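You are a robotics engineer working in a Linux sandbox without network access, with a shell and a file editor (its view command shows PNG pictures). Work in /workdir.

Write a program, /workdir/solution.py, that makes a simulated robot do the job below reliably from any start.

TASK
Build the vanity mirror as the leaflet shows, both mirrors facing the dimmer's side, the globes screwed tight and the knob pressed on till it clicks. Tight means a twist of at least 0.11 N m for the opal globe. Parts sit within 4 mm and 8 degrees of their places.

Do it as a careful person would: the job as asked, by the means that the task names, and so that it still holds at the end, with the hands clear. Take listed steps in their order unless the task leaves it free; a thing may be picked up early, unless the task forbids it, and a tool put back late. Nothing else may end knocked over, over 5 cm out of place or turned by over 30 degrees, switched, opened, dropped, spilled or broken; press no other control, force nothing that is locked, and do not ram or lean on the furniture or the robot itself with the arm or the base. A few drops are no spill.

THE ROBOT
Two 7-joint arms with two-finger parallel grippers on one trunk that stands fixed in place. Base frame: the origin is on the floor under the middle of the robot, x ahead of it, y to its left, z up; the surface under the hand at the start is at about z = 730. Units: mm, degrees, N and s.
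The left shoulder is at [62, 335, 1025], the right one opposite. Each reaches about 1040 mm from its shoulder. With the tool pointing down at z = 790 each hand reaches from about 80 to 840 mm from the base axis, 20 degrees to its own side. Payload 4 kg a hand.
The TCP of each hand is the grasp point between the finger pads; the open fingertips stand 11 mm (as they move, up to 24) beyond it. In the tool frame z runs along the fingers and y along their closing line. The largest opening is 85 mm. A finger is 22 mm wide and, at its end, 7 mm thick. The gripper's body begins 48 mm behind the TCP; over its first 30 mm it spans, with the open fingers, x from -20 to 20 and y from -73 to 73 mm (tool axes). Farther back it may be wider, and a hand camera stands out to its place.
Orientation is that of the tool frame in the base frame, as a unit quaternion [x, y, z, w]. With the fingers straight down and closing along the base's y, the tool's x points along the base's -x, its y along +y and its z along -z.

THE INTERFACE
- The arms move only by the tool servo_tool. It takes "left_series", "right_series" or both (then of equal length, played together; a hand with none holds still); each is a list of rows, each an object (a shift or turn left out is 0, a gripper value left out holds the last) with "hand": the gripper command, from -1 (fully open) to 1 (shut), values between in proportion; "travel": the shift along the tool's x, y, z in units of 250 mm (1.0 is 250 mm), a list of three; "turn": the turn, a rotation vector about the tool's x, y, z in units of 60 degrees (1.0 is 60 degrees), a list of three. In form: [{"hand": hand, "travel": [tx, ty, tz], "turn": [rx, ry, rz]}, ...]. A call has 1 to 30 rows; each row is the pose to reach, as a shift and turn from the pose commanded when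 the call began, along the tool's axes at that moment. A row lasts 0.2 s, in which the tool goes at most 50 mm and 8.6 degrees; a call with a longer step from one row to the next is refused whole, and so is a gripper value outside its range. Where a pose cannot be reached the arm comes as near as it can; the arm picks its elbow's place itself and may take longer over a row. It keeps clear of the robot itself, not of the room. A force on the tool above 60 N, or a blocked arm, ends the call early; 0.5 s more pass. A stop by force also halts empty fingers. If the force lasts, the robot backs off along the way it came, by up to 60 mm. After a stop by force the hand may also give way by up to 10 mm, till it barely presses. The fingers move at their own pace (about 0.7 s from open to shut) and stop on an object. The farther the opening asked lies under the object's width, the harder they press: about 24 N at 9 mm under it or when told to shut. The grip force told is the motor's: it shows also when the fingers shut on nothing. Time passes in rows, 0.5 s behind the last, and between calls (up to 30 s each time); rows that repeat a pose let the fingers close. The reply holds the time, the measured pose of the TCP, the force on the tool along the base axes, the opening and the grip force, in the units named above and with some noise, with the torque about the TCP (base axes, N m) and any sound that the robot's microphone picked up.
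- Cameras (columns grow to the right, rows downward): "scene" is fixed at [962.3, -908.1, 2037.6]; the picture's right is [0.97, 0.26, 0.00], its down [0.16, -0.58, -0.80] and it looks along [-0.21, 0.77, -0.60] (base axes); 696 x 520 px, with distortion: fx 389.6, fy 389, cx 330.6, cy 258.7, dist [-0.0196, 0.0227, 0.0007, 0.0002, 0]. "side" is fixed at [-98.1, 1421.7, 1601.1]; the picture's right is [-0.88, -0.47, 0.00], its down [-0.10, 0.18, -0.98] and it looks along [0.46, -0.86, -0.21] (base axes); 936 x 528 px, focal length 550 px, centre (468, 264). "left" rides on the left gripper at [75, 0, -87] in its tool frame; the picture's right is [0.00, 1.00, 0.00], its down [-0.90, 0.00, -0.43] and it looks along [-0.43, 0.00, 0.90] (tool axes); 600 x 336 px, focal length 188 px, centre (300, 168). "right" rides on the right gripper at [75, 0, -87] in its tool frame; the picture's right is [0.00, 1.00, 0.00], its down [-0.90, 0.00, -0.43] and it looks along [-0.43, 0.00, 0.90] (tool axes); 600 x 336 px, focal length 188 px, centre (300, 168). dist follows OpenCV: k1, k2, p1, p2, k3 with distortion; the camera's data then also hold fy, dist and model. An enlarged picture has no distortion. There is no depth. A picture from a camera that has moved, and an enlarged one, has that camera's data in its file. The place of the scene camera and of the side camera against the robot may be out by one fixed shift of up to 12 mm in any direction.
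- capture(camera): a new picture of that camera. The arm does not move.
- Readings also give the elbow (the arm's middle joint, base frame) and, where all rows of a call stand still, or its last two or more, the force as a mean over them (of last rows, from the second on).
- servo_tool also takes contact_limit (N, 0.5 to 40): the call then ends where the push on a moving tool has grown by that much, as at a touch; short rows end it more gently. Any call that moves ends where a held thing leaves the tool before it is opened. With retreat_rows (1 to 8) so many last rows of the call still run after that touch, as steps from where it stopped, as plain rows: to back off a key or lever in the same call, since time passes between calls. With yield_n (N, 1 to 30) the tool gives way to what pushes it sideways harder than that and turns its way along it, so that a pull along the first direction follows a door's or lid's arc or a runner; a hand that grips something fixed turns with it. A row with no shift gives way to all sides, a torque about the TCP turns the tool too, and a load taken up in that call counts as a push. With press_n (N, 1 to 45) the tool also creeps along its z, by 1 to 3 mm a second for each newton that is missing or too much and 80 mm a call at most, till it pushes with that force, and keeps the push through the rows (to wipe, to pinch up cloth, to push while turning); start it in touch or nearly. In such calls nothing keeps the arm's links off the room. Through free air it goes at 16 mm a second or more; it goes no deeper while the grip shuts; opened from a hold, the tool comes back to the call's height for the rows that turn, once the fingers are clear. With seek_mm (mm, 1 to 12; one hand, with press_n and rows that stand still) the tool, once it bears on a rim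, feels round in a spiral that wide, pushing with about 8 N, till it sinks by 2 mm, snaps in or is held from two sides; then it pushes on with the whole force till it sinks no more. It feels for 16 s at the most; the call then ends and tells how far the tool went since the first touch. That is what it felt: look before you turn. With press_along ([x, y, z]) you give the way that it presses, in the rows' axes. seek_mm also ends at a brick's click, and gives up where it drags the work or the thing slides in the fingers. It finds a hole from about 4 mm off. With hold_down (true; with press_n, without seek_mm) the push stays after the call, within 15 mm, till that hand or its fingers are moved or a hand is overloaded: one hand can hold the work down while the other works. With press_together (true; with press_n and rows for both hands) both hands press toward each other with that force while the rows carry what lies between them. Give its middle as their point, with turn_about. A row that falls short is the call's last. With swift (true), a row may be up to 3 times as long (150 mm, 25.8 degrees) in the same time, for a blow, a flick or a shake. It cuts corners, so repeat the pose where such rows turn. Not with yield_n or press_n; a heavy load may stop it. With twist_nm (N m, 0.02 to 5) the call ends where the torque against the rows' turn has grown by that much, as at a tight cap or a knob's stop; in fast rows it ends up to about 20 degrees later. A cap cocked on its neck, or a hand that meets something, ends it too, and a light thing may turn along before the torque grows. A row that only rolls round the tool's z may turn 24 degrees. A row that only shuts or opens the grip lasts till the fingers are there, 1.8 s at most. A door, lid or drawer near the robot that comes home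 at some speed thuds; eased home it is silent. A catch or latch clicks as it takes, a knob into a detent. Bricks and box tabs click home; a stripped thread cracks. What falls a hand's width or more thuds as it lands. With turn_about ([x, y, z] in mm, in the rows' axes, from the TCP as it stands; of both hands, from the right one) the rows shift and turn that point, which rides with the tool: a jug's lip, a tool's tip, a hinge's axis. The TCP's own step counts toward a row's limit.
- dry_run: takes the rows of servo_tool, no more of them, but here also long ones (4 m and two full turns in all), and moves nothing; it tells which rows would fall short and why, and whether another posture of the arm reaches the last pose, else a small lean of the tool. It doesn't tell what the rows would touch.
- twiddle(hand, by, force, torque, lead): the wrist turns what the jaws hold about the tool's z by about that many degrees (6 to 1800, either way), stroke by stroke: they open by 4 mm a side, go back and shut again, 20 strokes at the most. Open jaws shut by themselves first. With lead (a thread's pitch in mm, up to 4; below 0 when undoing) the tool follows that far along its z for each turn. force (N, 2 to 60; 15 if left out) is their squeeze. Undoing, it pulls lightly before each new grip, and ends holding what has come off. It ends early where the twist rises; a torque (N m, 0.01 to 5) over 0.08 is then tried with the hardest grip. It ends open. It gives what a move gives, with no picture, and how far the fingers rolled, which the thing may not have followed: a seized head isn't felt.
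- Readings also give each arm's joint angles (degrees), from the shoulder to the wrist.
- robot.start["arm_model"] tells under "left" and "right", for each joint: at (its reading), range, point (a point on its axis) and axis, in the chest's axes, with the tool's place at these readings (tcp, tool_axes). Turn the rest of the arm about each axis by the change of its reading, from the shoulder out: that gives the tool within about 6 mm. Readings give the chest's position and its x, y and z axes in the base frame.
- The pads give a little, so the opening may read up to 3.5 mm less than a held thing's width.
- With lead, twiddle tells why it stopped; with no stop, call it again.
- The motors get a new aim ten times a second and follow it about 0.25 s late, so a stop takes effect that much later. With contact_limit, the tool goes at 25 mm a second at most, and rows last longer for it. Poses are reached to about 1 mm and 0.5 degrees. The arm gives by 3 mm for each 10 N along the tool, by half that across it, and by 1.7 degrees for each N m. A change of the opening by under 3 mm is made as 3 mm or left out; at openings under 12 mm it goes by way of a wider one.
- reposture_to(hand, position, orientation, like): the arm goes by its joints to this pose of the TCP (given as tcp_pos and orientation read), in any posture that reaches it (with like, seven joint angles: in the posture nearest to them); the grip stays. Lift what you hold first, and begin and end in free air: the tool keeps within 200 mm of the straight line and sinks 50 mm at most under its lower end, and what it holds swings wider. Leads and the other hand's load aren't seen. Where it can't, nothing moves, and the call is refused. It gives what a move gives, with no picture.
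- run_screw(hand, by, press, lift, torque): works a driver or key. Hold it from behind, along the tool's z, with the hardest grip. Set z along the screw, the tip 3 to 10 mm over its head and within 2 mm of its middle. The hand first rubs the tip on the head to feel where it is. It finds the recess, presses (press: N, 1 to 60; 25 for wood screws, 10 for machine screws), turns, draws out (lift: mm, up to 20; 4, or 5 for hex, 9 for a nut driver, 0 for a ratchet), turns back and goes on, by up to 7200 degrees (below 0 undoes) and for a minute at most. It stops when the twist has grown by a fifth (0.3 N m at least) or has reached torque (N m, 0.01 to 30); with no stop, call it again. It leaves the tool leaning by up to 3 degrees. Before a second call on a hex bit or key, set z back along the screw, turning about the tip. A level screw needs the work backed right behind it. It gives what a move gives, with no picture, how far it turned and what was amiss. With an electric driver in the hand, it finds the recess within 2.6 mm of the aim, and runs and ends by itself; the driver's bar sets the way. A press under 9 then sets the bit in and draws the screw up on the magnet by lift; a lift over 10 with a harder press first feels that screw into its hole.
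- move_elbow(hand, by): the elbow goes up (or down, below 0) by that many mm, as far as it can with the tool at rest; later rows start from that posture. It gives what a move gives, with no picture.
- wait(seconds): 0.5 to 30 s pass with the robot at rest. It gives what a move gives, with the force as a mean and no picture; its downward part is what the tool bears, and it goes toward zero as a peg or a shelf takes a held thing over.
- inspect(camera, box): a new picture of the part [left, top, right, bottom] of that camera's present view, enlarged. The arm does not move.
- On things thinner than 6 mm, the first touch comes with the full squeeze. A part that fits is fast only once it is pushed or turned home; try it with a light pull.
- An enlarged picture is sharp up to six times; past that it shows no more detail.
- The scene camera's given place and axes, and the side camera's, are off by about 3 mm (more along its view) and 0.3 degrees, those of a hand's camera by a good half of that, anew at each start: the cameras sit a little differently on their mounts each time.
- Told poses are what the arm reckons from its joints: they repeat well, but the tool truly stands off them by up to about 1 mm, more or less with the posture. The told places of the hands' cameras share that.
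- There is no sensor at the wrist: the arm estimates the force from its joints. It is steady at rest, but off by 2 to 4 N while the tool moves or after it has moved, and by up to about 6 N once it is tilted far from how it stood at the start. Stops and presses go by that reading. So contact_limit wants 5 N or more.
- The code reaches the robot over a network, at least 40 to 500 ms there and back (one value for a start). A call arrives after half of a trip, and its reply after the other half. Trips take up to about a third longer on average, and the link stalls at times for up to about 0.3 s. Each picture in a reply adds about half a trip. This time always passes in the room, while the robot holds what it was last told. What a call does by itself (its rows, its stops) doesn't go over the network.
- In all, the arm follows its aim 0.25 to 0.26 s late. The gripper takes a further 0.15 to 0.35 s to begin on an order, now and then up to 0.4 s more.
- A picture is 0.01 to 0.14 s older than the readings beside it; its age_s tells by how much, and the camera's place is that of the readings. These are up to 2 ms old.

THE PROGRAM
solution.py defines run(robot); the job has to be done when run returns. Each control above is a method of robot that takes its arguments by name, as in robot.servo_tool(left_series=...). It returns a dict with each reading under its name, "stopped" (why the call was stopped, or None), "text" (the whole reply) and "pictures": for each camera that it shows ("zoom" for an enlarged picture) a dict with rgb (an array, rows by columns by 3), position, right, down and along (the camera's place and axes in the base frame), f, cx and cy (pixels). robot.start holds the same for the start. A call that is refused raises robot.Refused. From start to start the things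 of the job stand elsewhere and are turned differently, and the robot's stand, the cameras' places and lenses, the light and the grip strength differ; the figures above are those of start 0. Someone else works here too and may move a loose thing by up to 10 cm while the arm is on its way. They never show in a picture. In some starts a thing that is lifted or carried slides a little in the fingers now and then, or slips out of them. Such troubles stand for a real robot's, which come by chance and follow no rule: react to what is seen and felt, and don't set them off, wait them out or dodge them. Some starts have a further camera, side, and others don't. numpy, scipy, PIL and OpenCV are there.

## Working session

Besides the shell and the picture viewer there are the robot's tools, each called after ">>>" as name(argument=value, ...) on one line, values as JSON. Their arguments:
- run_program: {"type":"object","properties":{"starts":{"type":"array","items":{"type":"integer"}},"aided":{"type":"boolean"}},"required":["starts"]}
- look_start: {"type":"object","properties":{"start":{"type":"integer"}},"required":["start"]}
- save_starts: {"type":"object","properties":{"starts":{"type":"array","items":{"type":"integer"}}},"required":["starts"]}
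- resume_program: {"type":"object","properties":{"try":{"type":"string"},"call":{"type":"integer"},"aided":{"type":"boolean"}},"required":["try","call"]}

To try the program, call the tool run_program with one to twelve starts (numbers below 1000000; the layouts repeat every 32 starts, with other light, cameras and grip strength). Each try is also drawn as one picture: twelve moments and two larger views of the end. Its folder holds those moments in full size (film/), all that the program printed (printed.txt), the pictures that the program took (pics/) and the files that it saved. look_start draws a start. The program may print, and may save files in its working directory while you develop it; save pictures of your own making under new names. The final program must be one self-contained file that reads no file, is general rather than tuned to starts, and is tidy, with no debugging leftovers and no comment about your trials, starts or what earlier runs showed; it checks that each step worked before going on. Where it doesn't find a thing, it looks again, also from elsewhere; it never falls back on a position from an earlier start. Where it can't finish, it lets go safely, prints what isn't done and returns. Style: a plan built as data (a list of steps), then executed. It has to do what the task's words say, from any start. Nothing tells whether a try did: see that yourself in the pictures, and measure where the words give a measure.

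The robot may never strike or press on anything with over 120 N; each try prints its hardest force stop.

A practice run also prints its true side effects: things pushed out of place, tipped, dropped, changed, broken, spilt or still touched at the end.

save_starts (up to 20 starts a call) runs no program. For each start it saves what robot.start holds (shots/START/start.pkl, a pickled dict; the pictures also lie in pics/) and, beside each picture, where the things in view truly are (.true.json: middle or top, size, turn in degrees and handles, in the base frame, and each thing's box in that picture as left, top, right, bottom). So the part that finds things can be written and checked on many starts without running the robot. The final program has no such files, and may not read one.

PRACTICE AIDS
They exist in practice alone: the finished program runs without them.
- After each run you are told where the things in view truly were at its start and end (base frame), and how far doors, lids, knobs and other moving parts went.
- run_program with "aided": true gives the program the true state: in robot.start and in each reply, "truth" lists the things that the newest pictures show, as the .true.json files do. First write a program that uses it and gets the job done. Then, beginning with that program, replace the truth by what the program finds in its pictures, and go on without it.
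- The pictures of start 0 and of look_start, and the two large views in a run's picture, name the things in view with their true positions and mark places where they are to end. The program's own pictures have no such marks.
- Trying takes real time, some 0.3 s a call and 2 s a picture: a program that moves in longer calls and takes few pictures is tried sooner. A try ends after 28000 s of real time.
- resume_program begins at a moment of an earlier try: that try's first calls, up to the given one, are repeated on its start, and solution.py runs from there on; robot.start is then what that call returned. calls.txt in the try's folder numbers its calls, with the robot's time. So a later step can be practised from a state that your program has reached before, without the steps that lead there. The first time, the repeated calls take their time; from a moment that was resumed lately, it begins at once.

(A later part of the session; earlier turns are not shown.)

>>> run_program(starts=[400024,400025,400026,400027,400028,400029,400030,400031])

```text
start 400024: the program ran to its end; ended at 1435 s after 592 calls; force stops 0; side effects: none; picture: runs/052_start400024/film.png
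truly, at the start (base frame, mm): vanity mirror base middle [538.0, 190.0, 756.0], turned 149.0 degrees; grooved post middle [510.0, 445.0, 822.0], turned -90.0 degrees; grooved post middle [510.0, 375.0, 822.0], turned 180.0 degrees; mirror panel middle [665.0, 460.0, 804.0], turned -90.0 degrees; light bar middle [715.0, -110.0, 752.0], turned -90.0 degrees; round magnifier middle [793.0, -121.0, 771.0], turned -24.0 degrees; opal globe middle [719.0, 77.0, 750.0], turned 67.0 degrees; opal globe middle [576.0, -59.0, 750.0], turned -99.0 degrees; opal globe middle [522.0, -209.0, 750.0], turned -45.0 degrees; opal globe middle [755.0, -295.0, 744.0], turned 151.0 degrees; dimmer knob middle [412.0, -149.0, 739.0], turned -64.0 degrees; oak post rest middle [510.0, 410.0, 748.0], turned -90.0 degrees; purple work mat middle [595.0, 180.0, 733.0], turned -90.0 degrees; oak magnifier rest middle [510.0, -140.0, 747.0], turned -90.0 degrees; oak mirror rest middle [665.0, 460.0, 747.0], turned -90.0 degrees; oak globe rest middle [620.0, -110.0, 745.0], turned -90.0 degrees
truly, at the end (base frame, mm): vanity mirror base middle [538.0, 190.0, 756.0], turned 149.0 degrees; grooved post middle [441.0, 222.0, 825.0], turned -31.0 degrees; grooved post middle [613.0, 120.0, 825.0], turned 149.0 degrees; mirror panel middle [527.0, 171.0, 829.0], turned 149.0 degrees; light bar middle [527.0, 171.0, 910.0], turned 149.0 degrees; round magnifier middle [600.0, 188.0, 791.0], turned 149.0 degrees; opal globe middle [497.0, 189.0, 941.0], turned -147.0 degrees; opal globe middle [557.0, 153.0, 941.0], turned -88.0 degrees; opal globe middle [437.0, 225.0, 941.0], turned -145.0 degrees; opal globe middle [618.0, 117.0, 941.0], turned -69.0 degrees; dimmer knob middle [506.0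, 244.0, 775.0], turned 144.0 degrees; oak post rest middle [510.0, 410.0, 748.0], turned -90.0 degrees
The vanity mirror is built.

start 400025: the program ran to its end; ended at 1748 s after 662 calls; force stops 0; side effects: none; picture: runs/052_start400025/film.png
truly, at the start (base frame, mm): vanity mirror base middle [511.0, 3.0, 756.0], turned 137.0 degrees; grooved post middle [448.0, 278.0, 822.0], turned -89.0 degrees; grooved post middle [449.0, 208.0, 822.0], turned -179.0 degrees; mirror panel middle [603.0, 295.0, 804.0], turned -89.0 degrees; light bar middle [660.0, -274.0, 752.0], turned -89.0 degrees; round magnifier middle [471.0, -216.0, 777.0], turned 75.0 degrees; opal globe middle [339.0, -235.0, 744.0], turned 157.0 degrees; opal globe middle [600.0, -308.0, 750.0], turned 112.0 degrees; opal globe middle [491.0, -395.0, 750.0], turned 24.0 degrees; opal globe middle [717.0, -347.0, 748.0], turned 46.0 degrees; dimmer knob middle [394.0, -359.0, 745.0], turned 74.0 degrees; oak magnifier rest middle [455.0, -307.0, 747.0], turned -89.0 degrees; oak globe rest middle [565.0, -276.0, 745.0], turned -89.0 degrees; purple work mat middle [536.0, 14.0, 733.0], turned -89.0 degrees; oak post rest middle [449.0, 243.0, 748.0], turned -89.0 degrees
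truly, at the end (base frame, mm): vanity mirror base middle [512.0, 3.0, 756.0], turned 137.0 degrees; grooved post middle [570.0, -81.0, 825.0], turned 137.0 degrees; grooved post middle [423.0, 55.0, 825.0], turned -43.0 degrees; mirror panel middle [496.0, -13.0, 829.0], turned 137.0 degrees; light bar middle [497.0, -13.0, 910.0], turned -43.0 degrees; round magnifier middle [572.0, -13.0, 791.0], turned 137.0 degrees; opal globe middle [574.0, -84.0, 941.0], turned -154.0 degrees; opal globe middle [419.0, 58.0, 941.0], turned -142.0 degrees; opal globe middle [523.0, -37.0, 941.0], turned 159.0 degrees; opal globe middle [471.0, 10.0, 941.0], turned 128.0 degrees; dimmer knob middle [492.0, 62.0, 775.0], turned 77.0 degrees
find the parts: not found: magnifier
slide the mirror panel between the posts: the left hand did not get through: stopped in row 6 (left hand): the held thing left the tool; the commanded pose is now the measured one
The vanity mirror is built.

start 400026: the program ran to its end; ended at 1355 s after 558 calls; force stops 0; side effects: none; picture: runs/052_start400026/film.png
truly, at the start (base frame, mm): vanity mirror base middle [456.0, 109.0, 756.0], turned -159.0 degrees; grooved post middle [416.0, 346.0, 822.0], turned -91.0 degrees; grooved post middle [415.0, 276.0, 822.0], turned 179.0 degrees; mirror panel middle [571.0, 359.0, 804.0], turned -91.0 degrees; light bar middle [614.0, -211.0, 752.0], turned -91.0 degrees; round magnifier middle [402.0, -21.0, 777.0], turned 16.0 degrees; opal globe middle [373.0, -312.0, 750.0], turned -169.0 degrees; opal globe middle [461.0, -346.0, 750.0], turned -79.0 degrees; opal globe middle [723.0, -229.0, 744.0], turned -13.0 degrees; opal globe middle [569.0, -282.0, 750.0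], turned 38.0 degrees; dimmer knob middle [464.0, -158.0, 745.0], turned 113.0 degrees; oak globe rest middle [519.0, -210.0, 745.0], turned -91.0 degrees; purple work mat middle [497.0, 80.0, 733.0], turned -91.0 degrees; oak magnifier rest middle [408.0, -239.0, 747.0], turned -91.0 degrees; vanity mirror leaflet middle [790.0, 130.0, 863.0], turned -90.0 degrees; oak post rest middle [415.0, 311.0, 748.0], turned -91.0 degrees
truly, at the end (base frame, mm): vanity mirror base middle [455.0, 109.0, 756.0], turned -159.0 degrees; grooved post middle [556.0, 125.0, 825.0], turned -158.0 degrees; grooved post middle [370.0, 52.0, 825.0], turned 21.0 degrees; mirror panel middle [462.0, 88.0, 829.0], turned -158.0 degrees; light bar middle [462.0, 88.0, 910.0], turned 22.0 degrees; round magnifier middle [495.0, 156.0, 791.0], turned -159.0 degrees; opal globe middle [495.0, 101.0, 941.0], turned 39.0 degrees; opal globe middle [560.0, 127.0, 941.0], turned -55.0 degrees; opal globe middle [430.0, 76.0, 941.0], turned -78.0 degrees; opal globe middle [365.0, 50.0, 941.0], turned 41.0 degrees; dimmer knob middle [393.0, 117.0, 775.0], turned -105.0 degrees
The vanity mirror is built.

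start 400027: the program ran to its end; ended at 1416 s after 566 calls; force stops 0; side effects: none; picture: runs/052_start400027/film.png
truly, at the start (base frame, mm): vanity mirror base middle [380.0, 106.0, 756.0], turned -171.0 degrees; grooved post middle [360.0, 295.0, 822.0], turned -90.0 degrees; grooved post middle [360.0, 225.0, 822.0], turned 180.0 degrees; mirror panel middle [515.0, 310.0, 804.0], turned -90.0 degrees; light bar middle [550.0, -330.0, 752.0], turned -87.0 degrees; round magnifier middle [348.0, -361.0, 777.0], turned 118.0 degrees; opal globe middle [629.0, -231.0, 746.0], turned -172.0 degrees; opal globe middle [299.0, -248.0, 750.0], turned 27.0 degrees; opal globe middle [623.0, -368.0, 748.0], turned -76.0 degrees; opal globe middle [344.0, -102.0, 750.0], turned 166.0 degrees; dimmer knob middle [269.0, -168.0, 743.0], turned -17.0 degrees; oak globe rest middle [470.0, -260.0, 745.0], turned -90.0 degrees; purple work mat middle [445.0, 30.0, 733.0], turned -90.0 degrees; oak magnifier rest middle [360.0, -290.0, 747.0], turned -90.0 degrees; oak post rest middle [360.0, 260.0, 748.0], turned -90.0 degrees; vanity mirror leaflet middle [742.0, 38.0, 863.0], turned -92.0 degrees
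truly, at the end (base frame, mm): vanity mirror base middle [380.0, 106.0, 756.0], turned -171.0 degrees; grooved post middle [285.0, 69.0, 825.0], turned 9.0 degrees; grooved post middle [483.0, 101.0, 825.0], turned -171.0 degrees; mirror panel middle [384.0, 85.0, 829.0], turned -171.0 degrees; light bar middle [383.0, 85.0, 910.0], turned 9.0 degrees; round magnifier middle [430.0, 145.0, 791.0], turned -171.0 degrees; opal globe middle [349.0, 79.0, 941.0], turned -87.0 degrees; opal globe middle [280.0, 68.0, 941.0], turned 62.0 degrees; opal globe middle [418.0, 90.0, 941.0], turned -25.0 degrees; opal globe middle [487.0, 101.0, 941.0], turned -134.0 degrees; dimmer knob middle [321.0, 127.0, 775.0], turned 56.0 degrees
The vanity mirror is built.

start 400028: the program ran to its end; ended at 1545 s after 570 calls; force stops 0; side effects: none; picture: runs/052_start400028/film.png
truly, at the start (base frame, mm): vanity mirror base middle [370.0, 59.0, 756.0], turned 23.0 degrees; grooved post middle [306.0, 311.0, 822.0], turned -90.0 degrees; grooved post middle [306.0, 241.0, 822.0], turned -180.0 degrees; mirror panel middle [461.0, 327.0, 804.0], turned -90.0 degrees; light bar middle [489.0, -302.0, 752.0], turned -81.0 degrees; round magnifier middle [556.0, -348.0, 777.0], turned -78.0 degrees; opal globe middle [243.0, -196.0, 750.0], turned -110.0 degrees; opal globe middle [247.0, -76.0, 750.0], turned 107.0 degrees; opal globe middle [454.0, -111.0, 756.0], turned 16.0 degrees; opal globe middle [356.0, -136.0, 750.0], turned -122.0 degrees; dimmer knob middle [345.0, -346.0, 745.0], turned -71.0 degrees; oak globe rest middle [416.0, -243.0, 745.0], turned -90.0 degrees; purple work mat middle [391.0, 46.0, 733.0], turned -90.0 degrees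; oak magnifier rest middle [307.0, -274.0, 747.0], turned -90.0 degrees; vanity mirror leaflet middle [685.0, 20.0, 863.0], turned -89.0 degrees; oak post rest middle [306.0, 276.0, 748.0], turned -90.0 degrees
truly, at the end (base frame, mm): vanity mirror base middle [370.0, 59.0, 756.0], turned 23.0 degrees; grooved post middle [455.0, 118.0, 825.0], turned -158.0 degrees; grooved post middle [270.0, 41.0, 825.0], turned 23.0 degrees; mirror panel middle [363.0, 80.0, 829.0], turned 23.0 degrees; light bar middle [363.0, 80.0, 910.0], turned -157.0 degrees; round magnifier middle [331.0, 11.0, 791.0], turned 22.0 degrees; opal globe middle [330.0, 66.0, 941.0], turned 60.0 degrees; opal globe middle [395.0, 93.0, 941.0], turned 76.0 degrees; opal globe middle [266.0, 39.0, 941.0], turned 72.0 degrees; opal globe middle [459.0, 121.0, 941.0], turned 109.0 degrees; dimmer knob middle [433.0, 53.0, 775.0], turned -153.0 degrees
The vanity mirror is built.

start 400029: the program ran to its end; ended at 1406 s after 561 calls; force stops 0; side effects: none; picture: runs/052_start400029/film.png
truly, at the start (base frame, mm): vanity mirror base middle [501.0, 186.0, 756.0], turned 155.0 degrees; grooved post middle [415.0, 407.0, 822.0], turned -91.0 degrees; grooved post middle [415.0, 337.0, 822.0], turned 179.0 degrees; mirror panel middle [571.0, 420.0, 804.0], turned -91.0 degrees; light bar middle [590.0, -211.0, 752.0], turned -97.0 degrees; round magnifier middle [636.0, 27.0, 777.0], turned -61.0 degrees; opal globe middle [567.0, -31.0, 750.0], turned -77.0 degrees; opal globe middle [408.0, 5.0, 750.0], turned -26.0 degrees; opal globe middle [711.0, -252.0, 744.0], turned -49.0 degrees; opal globe middle [340.0, -129.0, 750.0], turned 99.0 degrees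; dimmer knob middle [707.0, -178.0, 739.0], turned 28.0 degrees; oak globe rest middle [519.0, -150.0, 745.0], turned -91.0 degrees; oak magnifier rest middle [409.0, -178.0, 747.0], turned -91.0 degrees; purple work mat middle [498.0, 141.0, 733.0], turned -91.0 degrees; oak post rest middle [415.0, 372.0, 748.0], turned -91.0 degrees; oak mirror rest middle [571.0, 420.0, 747.0], turned -91.0 degrees
truly, at the end (base frame, mm): vanity mirror base middle [501.0, 186.0, 756.0], turned 155.0 degrees; grooved post middle [401.0, 208.0, 825.0], turned -25.0 degrees; grooved post middle [582.0, 123.0, 825.0], turned 155.0 degrees; mirror panel middle [491.0, 166.0, 829.0], turned 155.0 degrees; light bar middle [491.0, 166.0, 910.0], turned -25.0 degrees; round magnifier middle [564.0, 190.0, 791.0], turned 155.0 degrees; opal globe middle [396.0, 210.0, 941.0], turned -78.0 degrees; opal globe middle [523.0, 151.0, 941.0], turned 166.0 degrees; opal globe middle [587.0, 122.0, 941.0], turned 162.0 degrees; opal globe middle [460.0, 180.0, 941.0], turned -73.0 degrees; dimmer knob middle [464.0, 236.0, 775.0], turned -28.0 degrees; oak post rest middle [415.0, 372.0, 748.0], turned -90.0 degrees
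The vanity mirror is built.

start 400030: the program ran to its end; ended at 1426 s after 611 calls; force stops 0; side effects: none; picture: runs/052_start400030/film.png
truly, at the start (base frame, mm): vanity mirror base middle [421.0, -39.0, 756.0], turned -174.0 degrees; grooved post middle [342.0, 218.0, 822.0], turned -88.0 degrees; grooved post middle [345.0, 148.0, 822.0], turned -178.0 degrees; mirror panel middle [497.0, 238.0, 804.0], turned -88.0 degrees; light bar middle [566.0, -330.0, 752.0], turned -88.0 degrees; round magnifier middle [330.0, -188.0, 777.0], turned 171.0 degrees; opal globe middle [634.0, -263.0, 746.0], turned 65.0 degrees; opal globe middle [411.0, -232.0, 750.0], turned 59.0 degrees; opal globe middle [283.0, -362.0, 750.0], turned -163.0 degrees; opal globe middle [604.0, -149.0, 750.0], turned 45.0 degrees; dimmer knob middle [368.0, -483.0, 745.0], turned -178.0 degrees; purple work mat middle [436.0, -44.0, 733.0], turned -88.0 degrees; oak post rest middle [344.0, 183.0, 748.0], turned -88.0 degrees; oak magnifier rest middle [362.0, -367.0, 747.0], turned -88.0 degrees; oak globe rest middle [471.0, -333.0, 745.0], turned -88.0 degrees; oak mirror rest middle [497.0, 238.0, 747.0], turned -88.0 degrees
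truly, at the end (base frame, mm): vanity mirror base middle [421.0, -39.0, 756.0], turned -174.0 degrees; grooved post middle [324.0, -70.0, 825.0], turned 6.0 degrees; grooved post middle [523.0, -51.0, 825.0], turned -174.0 degrees; mirror panel middle [424.0, -60.0, 829.0], turned -174.0 degrees; light bar middle [424.0, -60.0, 910.0], turned 6.0 degrees; round magnifier middle [473.0, -4.0, 791.0], turned -175.0 degrees; opal globe middle [319.0, -71.0, 941.0], turned -179.0 degrees; opal globe middle [389.0, -64.0, 941.0], turned 127.0 degrees; opal globe middle [528.0, -49.0, 941.0], turned -153.0 degrees; opal globe middle [459.0, -57.0, 941.0], turned -113.0 degrees; dimmer knob middle [364.0, -14.0, 775.0], turned 9.0 degrees; oak magnifier rest middle [362.0, -367.0, 747.0], turned -88.0 degrees
The vanity mirror is built.

start 400031: the program ran to its end; ended at 1528 s after 598 calls; force stops 0; side effects: none; picture: runs/052_start400031/film.png
truly, at the start (base frame, mm): vanity mirror base middle [530.0, 150.0, 756.0], turned -176.0 degrees; grooved post middle [510.0, 345.0, 822.0], turned -90.0 degrees; grooved post middle [510.0, 275.0, 822.0], turned 180.0 degrees; mirror panel middle [665.0, 360.0, 804.0], turned -90.0 degrees; light bar middle [712.0, -185.0, 752.0], turned -98.0 degrees; round magnifier middle [792.0, -261.0, 771.0], turned 80.0 degrees; opal globe middle [440.0, -283.0, 750.0], turned 10.0 degrees; opal globe middle [625.0, -29.0, 750.0], turned -44.0 degrees; opal globe middle [436.0, -183.0, 750.0], turned -44.0 degrees; opal globe middle [521.0, -337.0, 750.0], turned -65.0 degrees; dimmer knob middle [535.0, -161.0, 745.0], turned -127.0 degrees; oak magnifier rest middle [510.0, -240.0, 747.0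], turned -90.0 degrees; oak globe rest middle [620.0, -210.0, 745.0], turned -90.0 degrees; oak post rest middle [510.0, 310.0, 748.0], turned -90.0 degrees; purple work mat middle [595.0, 80.0, 733.0], turned -90.0 degrees
truly, at the end (base frame, mm): vanity mirror base middle [530.0, 150.0, 756.0], turned -176.0 degrees; grooved post middle [631.0, 134.0, 825.0], turned -176.0 degrees; grooved post middle [431.0, 122.0, 825.0], turned 3.0 degrees; mirror panel middle [530.0, 128.0, 829.0], turned -176.0 degrees; light bar middle [531.0, 128.0, 910.0], turned 4.0 degrees; round magnifier middle [583.0, 183.0, 791.0], turned -177.0 degrees; opal globe middle [496.0, 126.0, 941.0], turned 87.0 degrees; opal globe middle [566.0, 131.0, 941.0], turned 164.0 degrees; opal globe middle [426.0, 122.0, 941.0], turned 179.0 degrees; opal globe middle [635.0, 135.0, 941.0], turned 163.0 degrees; dimmer knob middle [473.0, 176.0, 775.0], turned 117.0 degrees
The vanity mirror is built.
```

View /workdir/runs/052_start400025/film.png

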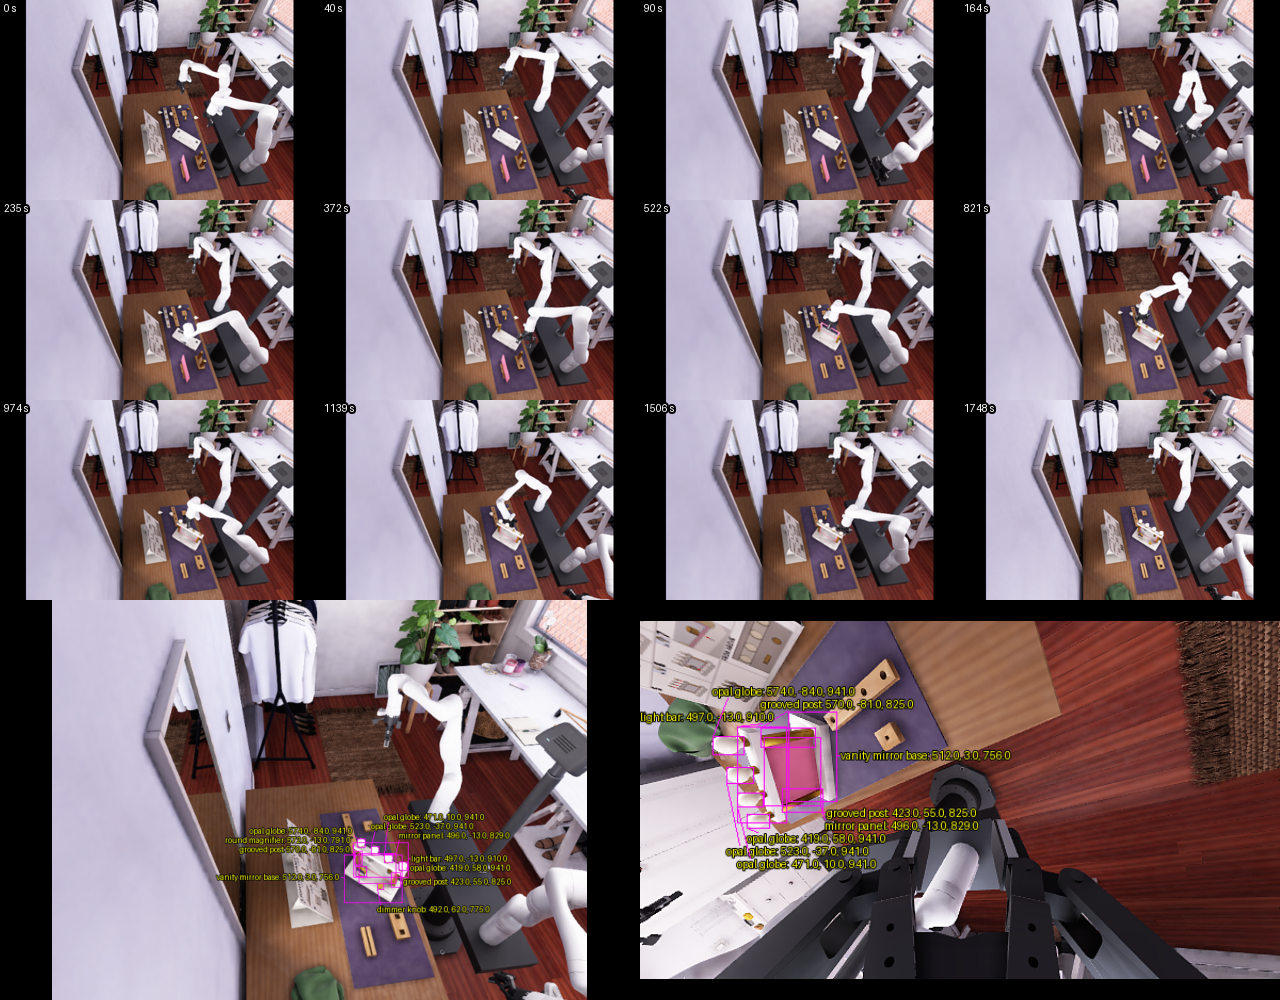

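```bash
cd /workdir && cat dev/ends.py | head -30; cat dev/endcheck3.py; grep -n -i 'left the tool' runs/052_start400025/calls.txt | head; head -5 runs/052_start400025/calls.txt | cut -c1-200
```

```text
D={
300012:((296,47,-92),[(321,147,-92),(315,-53,88)],(318,47,-92),(318,47,-92),(268,104,-92),[(315,-58),(319,82),(317,12),(321,152)],(264,-7)),
300013:((474,151,15),[(566,197,-165),(372,146,15)],(470,172,15),(469,172,-165),(429,107,15),[(368,145),(435,163),(571,199),(503,181)],(535,136)),
300015:((502,49,-16),[(604,42,164),(412,98,-16)],(508,70,-16),(507,70,164),(441,35,-16),[(541,61),(608,42),(406,99),(474,80)],(546,4)),
300017:((604,8,-90),[(625,108,-90),(626,-92,90)],(626,8,-89),(626,8,91),(574,62,-90),[(625,43),(624,113),(627,-97),(626,-27)],(574,-47)),
300018:((456,45,-99),[(462,-57,81),(494,140,-99)],(478,42,-99),(478,42,81),(435,104,-99),[(473,7),(494,146),(483,77),(462,-62)],(418,-4)),
300019:((528,190,20),[(426,176,20),(614,245,-160)],(520,211,20),(520,211,-159),(487,143,20),[(422,174),(553,223),(488,199),(619,248)],(590,181)),
300022:((413,32,-91),[(433,-69,89),(437,131,-91)],(435,32,-91),(435,32,89),(384,87,-91),[(434,-73),(436,137),(435,67),(435,-3)],(382,-23)),
300023:((464,39,16),[(362,33,16),(554,87,-164)],(458,60,16),(457,60,16),(419,-4,16),[(558,89),(424,50),(491,70),(356,31)],(525,25))}
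import numpy as np,sys
exec(open('/workdir/dev/ends.py').read())
w=lambda a,m=360:abs((a+m/2)%m-m/2)
for s,(b,posts,pan,bar,mag,gl,kn) in D.items():
    c,n=np.cos(np.radians(b[2])),np.sin(np.radians(b[2]))
    L=lambda p:np.array([[c,n],[-n,c]])@(np.array(p[:2])-b[:2])
    P=sorted(posts,key=lambda p:L(p)[0]); G=sorted(gl,key=lambda p:L(p)[0])
    pairs=list(zip(P,[(-100,22),(100,22)]))+[(pan,(0,22)),(bar,(0,22)),(mag,(-55,-30)),(kn,(55,-30))]+list(zip(G,[(x,22) for x in(-105,-35,35,105)]))
    print(s,'worst mm %.1f'%max(np.linalg.norm(L(p)-q) for p,q in pairs),'worst deg',max(w(P[0][2]-b[2]),w(P[1][2]-b[2]-180),w(pan[2]-b[2]),w(mag[2]-b[2]),w(bar[2]-b[2],180)))
1 2.1 s move_elbow
2 4.6 s servo_tool
3 6.3 s move_elbow
4 9.0 s servo_tool
5 9.5 s inspect
```

```bash
cd /workdir && cat > dev/ends.py <<'E'
D={
400024:((538,190,149),[(441,222,-31),(613,120,149)],(527,171,149),(527,171,149),(600,188,149),[(497,189),(557,153),(437,225),(618,117)],(506,244)),
400025:((512,3,137),[(570,-81,137),(423,55,-43)],(496,-13,137),(497,-13,-43),(572,-13,137),[(574,-84),(419,58),(523,-37),(471,10)],(492,62)),
400026:((455,109,-159),[(556,125,-158),(370,52,21)],(462,88,-158),(462,88,22),(495,156,-159),[(495,101),(560,127),(430,76),(365,50)],(393,117)),
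400027:((380,106,-171),[(285,69,9),(483,101,-171)],(384,85,-171),(383,85,9),(430,145,-171),[(349,79),(280,68),(418,90),(487,101)],(321,127)),
400028:((370,59,23),[(455,118,-158),(270,41,23)],(363,80,23),(363,80,-157),(331,11,22),[(330,66),(395,93),(266,39),(459,121)],(433,53)),
400029:((501,186,155),[(401,208,-25),(582,123,155)],(491,166,155),(491,166,-25),(564,190,155),[(396,210),(523,151),(587,122),(460,180)],(464,236)),
400030:((421,-39,-174),[(324,-70,6),(523,-51,-174)],(424,-60,-174),(424,-60,6),(473,-4,-175),[(319,-71),(389,-64),(528,-49),(459,-57)],(364,-14)),
400031:((530,150,-176),[(631,134,-176),(431,122,3)],(530,128,-176),(531,128,4),(583,183,-177),[(496,126),(566,131),(426,122),(635,135)],(473,176))}
E
python dev/endcheck3.py; cmp solution.py dev/final_v4.py && echo same
```

```text
400024 worst mm 1.3 worst deg 0.0
400025 worst mm 1.3 worst deg 0.0
400026 worst mm 1.3 worst deg 1.0
400027 worst mm 1.3 worst deg 0.0
400028 worst mm 1.8 worst deg 1.0
400029 worst mm 0.9 worst deg 0.0
400030 worst mm 1.3 worst deg 1.0
400031 worst mm 1.5 worst deg 1.0
same
```

>>> run_program(starts=[500001,500003,500005,500011,500014,500017,500020,500021])

```text
start 500001: the program ran to its end; ended at 1357 s after 590 calls; force stops 0; side effects: none; picture: runs/053_start500001/film.png
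truly, at the start (base frame, mm): vanity mirror base middle [582.0, 162.0, 756.0], turned -69.0 degrees; grooved post middle [457.0, 408.0, 822.0], turned -89.0 degrees; grooved post middle [458.0, 338.0, 822.0], turned -179.0 degrees; mirror panel middle [612.0, 425.0, 804.0], turned -89.0 degrees; light bar middle [670.0, -144.0, 752.0], turned -89.0 degrees; round magnifier middle [520.0, -303.0, 777.0], turned 7.0 degrees; opal globe middle [410.0, -57.0, 750.0], turned -115.0 degrees; opal globe middle [475.0, -61.0, 750.0], turned 36.0 degrees; opal globe middle [576.0, -251.0, 769.0], turned -60.0 degrees; opal globe middle [764.0, -127.0, 744.0], turned 147.0 degrees; dimmer knob middle [421.0, 8.0, 745.0], turned 14.0 degrees; oak magnifier rest middle [466.0, -177.0, 747.0], turned -89.0 degrees; oak post rest middle [458.0, 373.0, 748.0], turned -89.0 degrees; purple work mat middle [546.0, 144.0, 733.0], turned -89.0 degrees; oak globe rest middle [575.0, -146.0, 745.0], turned -89.0 degrees; oak mirror rest middle [612.0, 425.0, 747.0], turned -89.0 degrees
truly, at the end (base frame, mm): vanity mirror base middle [582.0, 161.0, 756.0], turned -69.0 degrees; grooved post middle [567.0, 263.0, 825.0], turned -69.0 degrees; grooved post middle [637.0, 75.0, 825.0], turned 111.0 degrees; mirror panel middle [602.0, 169.0, 829.0], turned -69.0 degrees; light bar middle [602.0, 169.0, 910.0], turned -69.0 degrees; round magnifier middle [535.0, 202.0, 791.0], turned -70.0 degrees; opal globe middle [589.0, 202.0, 941.0], turned 177.0 degrees; opal globe middle [614.0, 137.0, 941.0], turned 180.0 degrees; opal globe middle [565.0, 268.0, 941.0], turned -100.0 degrees; opal globe middle [638.0, 71.0, 941.0], turned 97.0 degrees; dimmer knob middle [573.0, 99.0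, 775.0], turned -65.0 degrees; oak post rest middle [457.0, 373.0, 748.0], turned -89.0 degrees
The vanity mirror is built.

start 500003: the program ran to its end; ended at 1518 s after 698 calls; force stops 0; side effects: none; picture: runs/053_start500003/film.png
truly, at the start (base frame, mm): vanity mirror base middle [575.0, 36.0, 756.0], turned 164.0 degrees; grooved post middle [514.0, 328.0, 822.0], turned -90.0 degrees; grooved post middle [514.0, 258.0, 822.0], turned 180.0 degrees; mirror panel middle [669.0, 343.0, 804.0], turned -90.0 degrees; light bar middle [697.0, -353.0, 752.0], turned -80.0 degrees; round magnifier middle [497.0, -139.0, 777.0], turned 33.0 degrees; opal globe middle [441.0, -284.0, 750.0], turned 136.0 degrees; opal globe middle [571.0, -185.0, 750.0], turned -132.0 degrees; opal globe middle [749.0, -145.0, 750.0], turned -53.0 degrees; opal globe middle [683.0, -105.0, 750.0], turned 138.0 degrees; dimmer knob middle [421.0, -126.0, 743.0], turned -114.0 degrees; purple work mat middle [599.0, 63.0, 733.0], turned -90.0 degrees; oak post rest middle [514.0, 293.0, 748.0], turned -90.0 degrees; oak magnifier rest middle [514.0, -257.0, 747.0], turned -90.0 degrees; oak mirror rest middle [669.0, 343.0, 747.0], turned -90.0 degrees; oak globe rest middle [624.0, -227.0, 745.0], turned -90.0 degrees
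truly, at the end (base frame, mm): vanity mirror base middle [575.0, 36.0, 756.0], turned 164.0 degrees; grooved post middle [666.0, -12.0, 825.0], turned 164.0 degrees; grooved post middle [473.0, 43.0, 825.0], turned -16.0 degrees; mirror panel middle [569.0, 15.0, 829.0], turned 164.0 degrees; light bar middle [570.0, 16.0, 910.0], turned -16.0 degrees; round magnifier middle [636.0, 50.0, 791.0], turned 164.0 degrees; opal globe middle [604.0, 6.0, 941.0], turned -115.0 degrees; opal globe middle [469.0, 44.0, 941.0], turned -165.0 degrees; opal globe middle [671.0, -13.0, 941.0], turned -65.0 degrees; opal globe middle [536.0, 25.0, 941.0], turned -80.0 degrees; dimmer knob middle [531.0, 80.0, 775.0], turned -39.0 degrees
stand the magnifier in the base: the magnifier has slid too far in the fingers
The vanity mirror is built.

start 500005: the program ran to its end; ended at 1389 s after 634 calls; force stops 0; side effects: none; picture: runs/053_start500005/film.png
truly, at the start (base frame, mm): vanity mirror base middle [621.0, 181.0, 756.0], turned -21.0 degrees; grooved post middle [510.0, 395.0, 822.0], turned -90.0 degrees; grooved post middle [510.0, 325.0, 822.0], turned 180.0 degrees; mirror panel middle [665.0, 410.0, 804.0], turned -90.0 degrees; light bar middle [757.0, -210.0, 752.0], turned -57.0 degrees; round magnifier middle [414.0, 0.0, 771.0], turned -22.0 degrees; opal globe middle [724.0, 21.0, 750.0], turned -110.0 degrees; opal globe middle [481.0, 39.0, 750.0], turned 80.0 degrees; opal globe middle [440.0, -47.0, 750.0], turned 102.0 degrees; opal globe middle [527.0, -122.0, 750.0], turned -87.0 degrees; dimmer knob middle [719.0, -47.0, 745.0], turned 36.0 degrees; oak magnifier rest middle [510.0, -190.0, 747.0], turned -90.0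 degrees; oak globe rest middle [620.0, -160.0, 745.0], turned -90.0 degrees; oak post rest middle [510.0, 360.0, 748.0], turned -90.0 degrees; purple work mat middle [595.0, 130.0, 733.0], turned -90.0 degrees; oak mirror rest middle [665.0, 410.0, 747.0], turned -90.0 degrees
truly, at the end (base frame, mm): vanity mirror base middle [621.0, 181.0, 756.0], turned -21.0 degrees; grooved post middle [722.0, 167.0, 825.0], turned 160.0 degrees; grooved post middle [535.0, 237.0, 825.0], turned -20.0 degrees; mirror panel middle [629.0, 202.0, 829.0], turned -20.0 degrees; light bar middle [628.0, 202.0, 910.0], turned -20.0 degrees; round magnifier middle [559.0, 173.0, 791.0], turned -20.0 degrees; opal globe middle [727.0, 166.0, 941.0], turned -97.0 degrees; opal globe middle [661.0, 190.0, 941.0], turned -86.0 degrees; opal globe middle [595.0, 214.0, 941.0], turned -85.0 degrees; opal globe middle [530.0, 239.0, 941.0], turned -163.0 degrees; dimmer knob middle [662.0, 134.0, 775.0], turned -180.0 degrees
The vanity mirror is built.

start 500011: the program ran to its end; ended at 1349 s after 578 calls; force stops 0; side effects: none; picture: runs/053_start500011/film.png
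truly, at the start (base frame, mm): vanity mirror base middle [471.0, 85.0, 756.0], turned 82.0 degrees; grooved post middle [463.0, 334.0, 822.0], turned -91.0 degrees; grooved post middle [462.0, 264.0, 822.0], turned 179.0 degrees; mirror panel middle [619.0, 345.0, 804.0], turned -91.0 degrees; light bar middle [655.0, -226.0, 752.0], turned -91.0 degrees; round magnifier middle [371.0, -217.0, 777.0], turned -116.0 degrees; opal globe middle [725.0, -255.0, 744.0], turned -164.0 degrees; opal globe middle [385.0, -301.0, 750.0], turned 48.0 degrees; opal globe middle [689.0, -46.0, 750.0], turned 6.0 degrees; opal globe middle [512.0, -246.0, 750.0], turned 98.0 degrees; dimmer knob middle [369.0, -133.0, 745.0], turned 31.0 degrees; oak post rest middle [463.0, 299.0, 748.0], turned -91.0 degrees; oak mirror rest middle [619.0, 345.0, 747.0], turned -91.0 degrees; oak magnifier rest middle [449.0, -251.0, 747.0], turned -91.0 degrees; purple work mat middle [542.0, 67.0, 733.0], turned -91.0 degrees; oak globe rest middle [560.0, -223.0, 745.0], turned -91.0 degrees
truly, at the end (base frame, mm): vanity mirror base middle [471.0, 85.0, 756.0], turned 82.0 degrees; grooved post middle [463.0, 187.0, 825.0], turned -98.0 degrees; grooved post middle [436.0, -11.0, 825.0], turned 82.0 degrees; mirror panel middle [450.0, 89.0, 829.0], turned 82.0 degrees; light bar middle [450.0, 89.0, 910.0], turned -97.0 degrees; round magnifier middle [494.0, 26.0, 791.0], turned 83.0 degrees; opal globe middle [445.0, 54.0, 941.0], turned 131.0 degrees; opal globe middle [454.0, 123.0, 941.0], turned 72.0 degrees; opal globe middle [436.0, -16.0, 941.0], turned 164.0 degrees; opal globe middle [463.0, 193.0, 941.0], turned 180.0 degrees; dimmer knob middle [508.0, 135.0, 775.0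], turned -173.0 degrees
The vanity mirror is built.

start 500014: the program ran to its end; ended at 1314 s after 563 calls; force stops 0; side effects: none; picture: runs/053_start500014/film.png
truly, at the start (base frame, mm): vanity mirror base middle [472.0, 120.0, 756.0], turned 173.0 degrees; grooved post middle [405.0, 332.0, 822.0], turned -90.0 degrees; grooved post middle [405.0, 262.0, 822.0], turned 180.0 degrees; mirror panel middle [561.0, 346.0, 804.0], turned -90.0 degrees; light bar middle [608.0, -332.0, 752.0], turned 98.0 degrees; round magnifier middle [450.0, -228.0, 777.0], turned 143.0 degrees; opal globe middle [394.0, -333.0, 750.0], turned -118.0 degrees; opal globe middle [497.0, -45.0, 750.0], turned -63.0 degrees; opal globe middle [375.0, -89.0, 750.0], turned -171.0 degrees; opal globe middle [419.0, -427.0, 744.0], turned -146.0 degrees; dimmer knob middle [359.0, -160.0, 745.0], turned -148.0 degrees; oak magnifier rest middle [401.0, -253.0, 747.0], turned -90.0 degrees; purple work mat middle [489.0, 66.0, 733.0], turned -90.0 degrees; oak globe rest middle [511.0, -224.0, 745.0], turned -90.0 degrees; oak post rest middle [405.0, 297.0, 748.0], turned -90.0 degrees; oak mirror rest middle [561.0, 346.0, 747.0], turned -90.0 degrees
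truly, at the end (base frame, mm): vanity mirror base middle [472.0, 120.0, 756.0], turned 173.0 degrees; grooved post middle [570.0, 87.0, 825.0], turned 173.0 degrees; grooved post middle [371.0, 110.0, 825.0], turned -7.0 degrees; mirror panel middle [470.0, 99.0, 829.0], turned 174.0 degrees; light bar middle [471.0, 99.0, 910.0], turned 173.0 degrees; round magnifier middle [531.0, 144.0, 791.0], turned 173.0 degrees; opal globe middle [367.0, 111.0, 941.0], turned -169.0 degrees; opal globe middle [506.0, 95.0, 941.0], turned -121.0 degrees; opal globe middle [436.0, 103.0, 941.0], turned 156.0 degrees; opal globe middle [575.0, 87.0, 941.0], turned 99.0 degrees; dimmer knob middle [421.0, 157.0, 775.0], turned 101.0 degrees
The vanity mirror is built.

start 500017: the program ran to its end; ended at 1307 s after 555 calls; force stops 0; side effects: none; picture: runs/053_start500017/film.png
truly, at the start (base frame, mm): vanity mirror base middle [603.0, 8.0, 756.0], turned -90.0 degrees; grooved post middle [492.0, 272.0, 822.0], turned -90.0 degrees; grooved post middle [492.0, 202.0, 822.0], turned -180.0 degrees; mirror panel middle [647.0, 288.0, 804.0], turned -90.0 degrees; light bar middle [796.0, -271.0, 750.0], turned -13.0 degrees; round magnifier middle [480.0, -395.0, 777.0], turned 162.0 degrees; opal globe middle [429.0, -103.0, 750.0], turned 59.0 degrees; opal globe middle [455.0, -247.0, 750.0], turned -105.0 degrees; opal globe middle [683.0, -180.0, 750.0], turned 5.0 degrees; opal globe middle [668.0, -400.0, 750.0], turned -115.0 degrees; dimmer knob middle [541.0, -390.0, 745.0], turned 52.0 degrees; oak magnifier rest middle [495.0, -313.0, 747.0], turned -90.0 degrees; oak globe rest middle [605.0, -282.0, 745.0], turned -90.0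 degrees; purple work mat middle [578.0, 8.0, 733.0], turned -90.0 degrees; oak post rest middle [492.0, 237.0, 748.0], turned -90.0 degrees; oak mirror rest middle [647.0, 288.0, 747.0], turned -90.0 degrees
truly, at the end (base frame, mm): vanity mirror base middle [603.0, 8.0, 756.0], turned -90.0 degrees; grooved post middle [626.0, -92.0, 825.0], turned 91.0 degrees; grooved post middle [625.0, 109.0, 825.0], turned -90.0 degrees; mirror panel middle [625.0, 8.0, 829.0], turned -89.0 degrees; light bar middle [625.0, 8.0, 910.0], turned 91.0 degrees; round magnifier middle [573.0, 63.0, 791.0], turned -90.0 degrees; opal globe middle [625.0, 43.0, 941.0], turned -126.0 degrees; opal globe middle [624.0, 113.0, 941.0], turned 85.0 degrees; opal globe middle [627.0, -97.0, 941.0], turned 82.0 degrees; opal globe middle [626.0, -27.0, 941.0], turned -64.0 degrees; dimmer knob middle [574.0, -47.0, 775.0], turned -68.0 degrees
The vanity mirror is built.

start 500020: the program ran to its end; ended at 1348 s after 563 calls; force stops 0; side effects: none; picture: runs/053_start500020/film.png
truly, at the start (base frame, mm): vanity mirror base middle [420.0, -31.0, 756.0], turned 1.0 degrees; grooved post middle [400.0, 269.0, 822.0], turned -90.0 degrees; grooved post middle [401.0, 199.0, 822.0], turned -180.0 degrees; mirror panel middle [555.0, 285.0, 804.0], turned -90.0 degrees; light bar middle [634.0, -247.0, 752.0], turned 92.0 degrees; round magnifier middle [395.0, -145.0, 777.0], turned 110.0 degrees; opal globe middle [707.0, -215.0, 744.0], turned 97.0 degrees; opal globe middle [594.0, -274.0, 756.0], turned 33.0 degrees; opal globe middle [419.0, -395.0, 750.0], turned -82.0 degrees; opal globe middle [457.0, -179.0, 750.0], turned -171.0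 degrees; dimmer knob middle [340.0, -330.0, 745.0], turned 175.0 degrees; oak magnifier rest middle [404.0, -316.0, 747.0], turned -90.0 degrees; vanity mirror leaflet middle [775.0, 38.0, 863.0], turned -89.0 degrees; oak globe rest middle [514.0, -285.0, 745.0], turned -90.0 degrees; purple work mat middle [487.0, 5.0, 733.0], turned -90.0 degrees; oak post rest middle [401.0, 234.0, 748.0], turned -90.0 degrees
truly, at the end (base frame, mm): vanity mirror base middle [421.0, -31.0, 756.0], turned 1.0 degrees; grooved post middle [321.0, -10.0, 825.0], turned 1.0 degrees; grooved post middle [521.0, -7.0, 825.0], turned -179.0 degrees; mirror panel middle [421.0, -8.0, 829.0], turned 1.0 degrees; light bar middle [421.0, -8.0, 910.0], turned -179.0 degrees; round magnifier middle [367.0, -61.0, 791.0], turned 1.0 degrees; opal globe middle [316.0, -11.0, 941.0], turned -97.0 degrees; opal globe middle [386.0, -9.0, 941.0], turned 9.0 degrees; opal globe middle [456.0, -8.0, 941.0], turned -130.0 degrees; opal globe middle [526.0, -6.0, 941.0], turned 55.0 degrees; dimmer knob middle [476.0, -60.0, 775.0], turned 71.0 degrees
The vanity mirror is built.

start 500021: the program ran to its end; ended at 1360 s after 622 calls; force stops 0; side effects: none; picture: runs/053_start500021/film.png
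truly, at the start (base frame, mm): vanity mirror base middle [336.0, 26.0, 756.0], turned -31.0 degrees; grooved post middle [311.0, 265.0, 822.0], turned -89.0 degrees; grooved post middle [313.0, 195.0, 822.0], turned -179.0 degrees; mirror panel middle [466.0, 283.0, 804.0], turned -89.0 degrees; light bar middle [533.0, -395.0, 752.0], turned -98.0 degrees; round magnifier middle [218.0, -191.0, 771.0], turned 177.0 degrees; opal globe middle [391.0, -427.0, 750.0], turned -35.0 degrees; opal globe middle [302.0, -150.0, 750.0], turned -9.0 degrees; opal globe middle [524.0, -219.0, 750.0], turned -93.0 degrees; opal globe middle [364.0, -351.0, 750.0], turned 174.0 degrees; dimmer knob middle [334.0, -239.0, 745.0], turned -56.0 degrees; vanity mirror leaflet middle [690.0, 30.0, 863.0], turned -90.0 degrees; oak globe rest middle [430.0, -288.0, 745.0], turned -89.0 degrees; oak magnifier rest middle [320.0, -320.0, 747.0], turned -89.0 degrees; purple work mat middle [401.0, 2.0, 733.0], turned -89.0 degrees
truly, at the end (base frame, mm): vanity mirror base middle [336.0, 26.0, 756.0], turned -31.0 degrees; grooved post middle [434.0, -7.0, 825.0], turned 150.0 degrees; grooved post middle [262.0, 96.0, 825.0], turned -31.0 degrees; mirror panel middle [347.0, 44.0, 829.0], turned -31.0 degrees; light bar middle [347.0, 45.0, 910.0], turned 150.0 degrees; round magnifier middle [274.0, 28.0, 791.0], turned -31.0 degrees; opal globe middle [377.0, 27.0, 941.0], turned -61.0 degrees; opal globe middle [257.0, 98.0, 941.0], turned -7.0 degrees; opal globe middle [317.0, 62.0, 941.0], turned -52.0 degrees; opal globe middle [438.0, -8.0, 941.0], turned 155.0 degrees; dimmer knob middle [368.0, -28.0, 775.0], turned 108.0 degrees
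The vanity mirror is built.
```

```bash
cd /workdir && cat > dev/ends.py <<'E'
D={
500001:((582,161,-69),[(567,263,-69),(637,75,111)],(602,169,-69),(602,169,-69),(535,202,-70),[(589,202),(614,137),(565,268),(638,71)],(573,99)),
500003:((575,36,164),[(666,-12,164),(473,43,-16)],(569,15,164),(570,16,-16),(636,50,164),[(604,6),(469,44),(671,-13),(536,25)],(531,80)),
500005:((621,181,-21),[(722,167,160),(535,237,-20)],(629,202,-20),(628,202,-20),(559,173,-20),[(727,166),(661,190),(595,214),(530,239)],(662,134)),
500011:((471,85,82),[(463,187,-98),(436,-11,82)],(450,89,82),(450,89,-97),(494,26,83),[(445,54),(454,123),(436,-16),(463,193)],(508,135)),
500014:((472,120,173),[(570,87,173),(371,110,-7)],(470,99,174),(471,99,173),(531,144,173),[(367,111),(506,95),(436,103),(575,87)],(421,157)),
500017:((603,8,-90),[(626,-92,91),(625,109,-90)],(625,8,-89),(625,8,91),(573,63,-90),[(625,43),(624,113),(627,-97),(626,-27)],(574,-47)),
500020:((421,-31,1),[(321,-10,1),(521,-7,-179)],(421,-8,1),(421,-8,-179),(367,-61,1),[(316,-11),(386,-9),(456,-8),(526,-6)],(476,-60)),
500021:((336,26,-31),[(434,-7,150),(262,96,-31)],(347,44,-31),(347,45,150),(274,28,-31),[(377,27),(257,98),(317,62),(438,-8)],(368,-28))}
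E
python dev/endcheck3.py; cmp solution.py dev/final_v4.py && echo same; for d in runs/052_* runs/053_*; do echo "$(basename $d) twiddles $(grep -c twiddle $d/calls.txt)"; done; grep -n '#' solution.py | head -40; sed -n 1,40p solution.py; awk 'length>140' solution.py | wc -l
```

```text
500001 worst mm 2.2 worst deg 1.0
500003 worst mm 1.6 worst deg 0.0
500005 worst mm 2.1 worst deg 1.0
500011 worst mm 1.4 worst deg 1.0
500014 worst mm 2.2 worst deg 1.0
500017 worst mm 2.0 worst deg 1.0
500020 worst mm 1.2 worst deg 0.0
500021 worst mm 1.4 worst deg 1.0
same
052_start400024 twiddles 8
052_start400025 twiddles 8
052_start400026 twiddles 8
052_start400027 twiddles 8
052_start400028 twiddles 8
052_start400029 twiddles 8
052_start400030 twiddles 8
052_start400031 twiddles 8
053_start500001 twiddles 8
053_start500003 twiddles 6
053_start500005 twiddles 6
053_start500011 twiddles 8
053_start500014 twiddles 8
053_start500017 twiddles 8
053_start500020 twiddles 8
053_start500021 twiddles 8
19:# ---------------------------------------------------------------- geometry
120:# ---------------------------------------------------------------- shapes of the things
211:# The base's origin is the middle of its top; the dimmer's side is -y, and so are the mirrors' faces.
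216:# The post's groove faces +x.
270:# ---------------------------------------------------------------- pictures
398:# ---------------------------------------------------------------- fitting a shape's edges to pictures
627:# ---------------------------------------------------------------- arms
850:# ---------------------------------------------------------------- what stands where, and the room between
1038:# ---------------------------------------------------------------- getting about and looking
1089:# ---------------------------------------------------------------- finding things
1267:# ---------------------------------------------------------------- grasps and places
1491:# ---------------------------------------------------------------- keeping track of the things
1739:# ---------------------------------------------------------------- the work
2082:# ---------------------------------------------------------------- the plan
"""Builds the vanity mirror: posts, mirror panel, light bar, globes, magnifier and dimmer knob.

Parts are found by their colours in the hand cameras and measured by fitting the edges of a model.
For each part a grasp is chosen that is free and within reach both where it lies and where it goes;
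the part is measured again in the fingers, set in by touch and checked by eye.
Lengths are in mm, angles in degrees and poses are 4 x 4 matrices in the base frame.
"""
import itertools
from contextlib import suppress
from dataclasses import dataclass, field, replace
from functools import cached_property

import cv2
import numpy as np
from numpy.linalg import inv, norm
from scipy.spatial import ConvexHull
from scipy.spatial.transform import Rotation

# ---------------------------------------------------------------- geometry

X, Y, Z = np.eye(3)
HAND_DOWN = np.diag([-1.0, 1.0, -1.0])


class Trouble(Exception):
    """A step did not go as expected; it may be tried anew."""


class Fatal(Exception):
    """The job cannot be finished."""


def unit(v):
    v = np.asarray(v, float)
    return v / np.maximum(norm(v, axis=-1, keepdims=True), 1e-9)


def wrap(degrees):
    return (degrees + 180.0) % 360.0 - 180.0

0
```

View /workdir/runs/053_start500003/film.png

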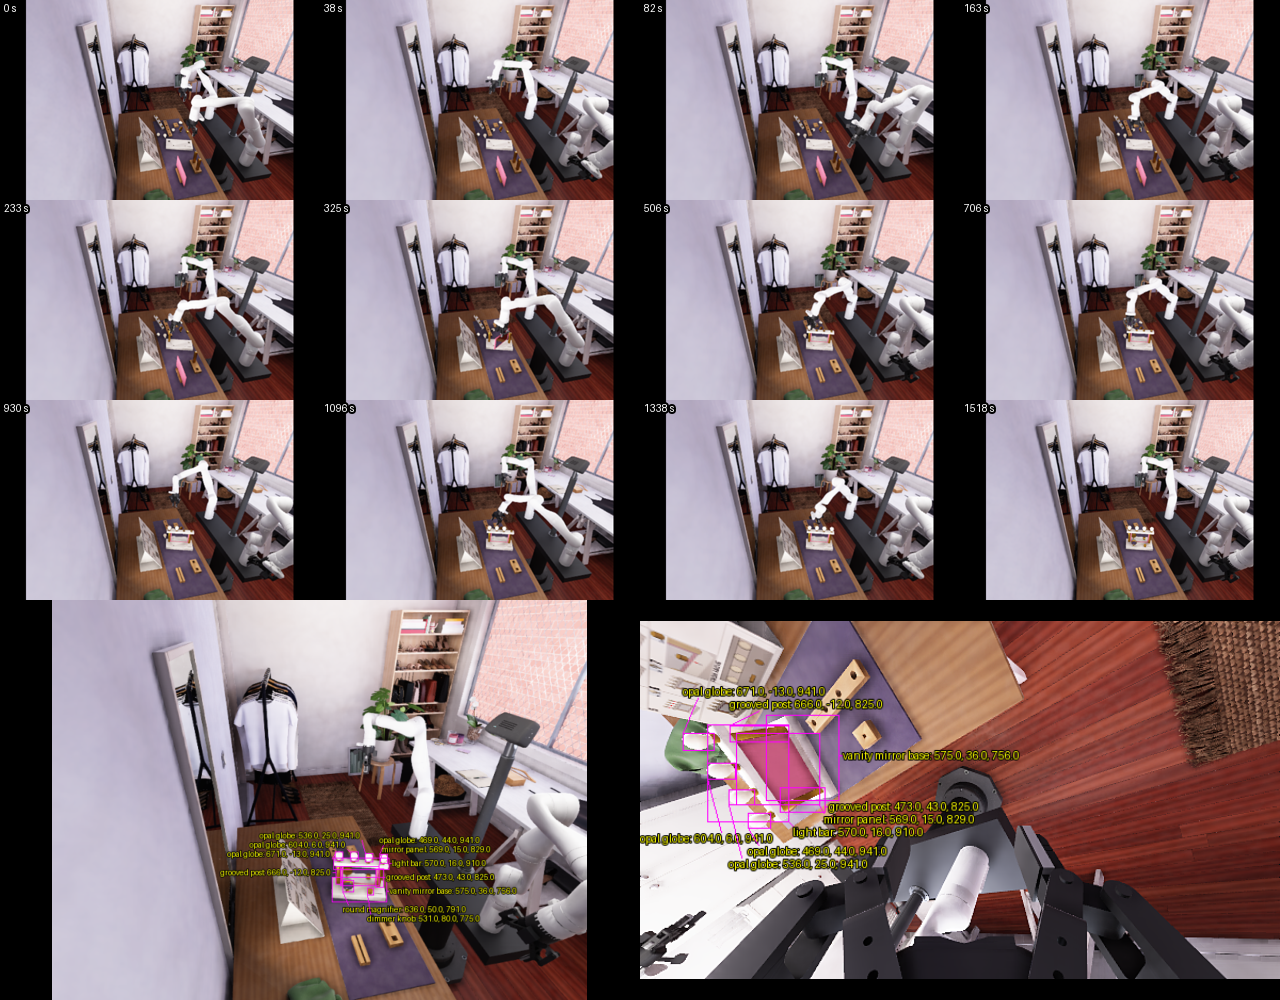

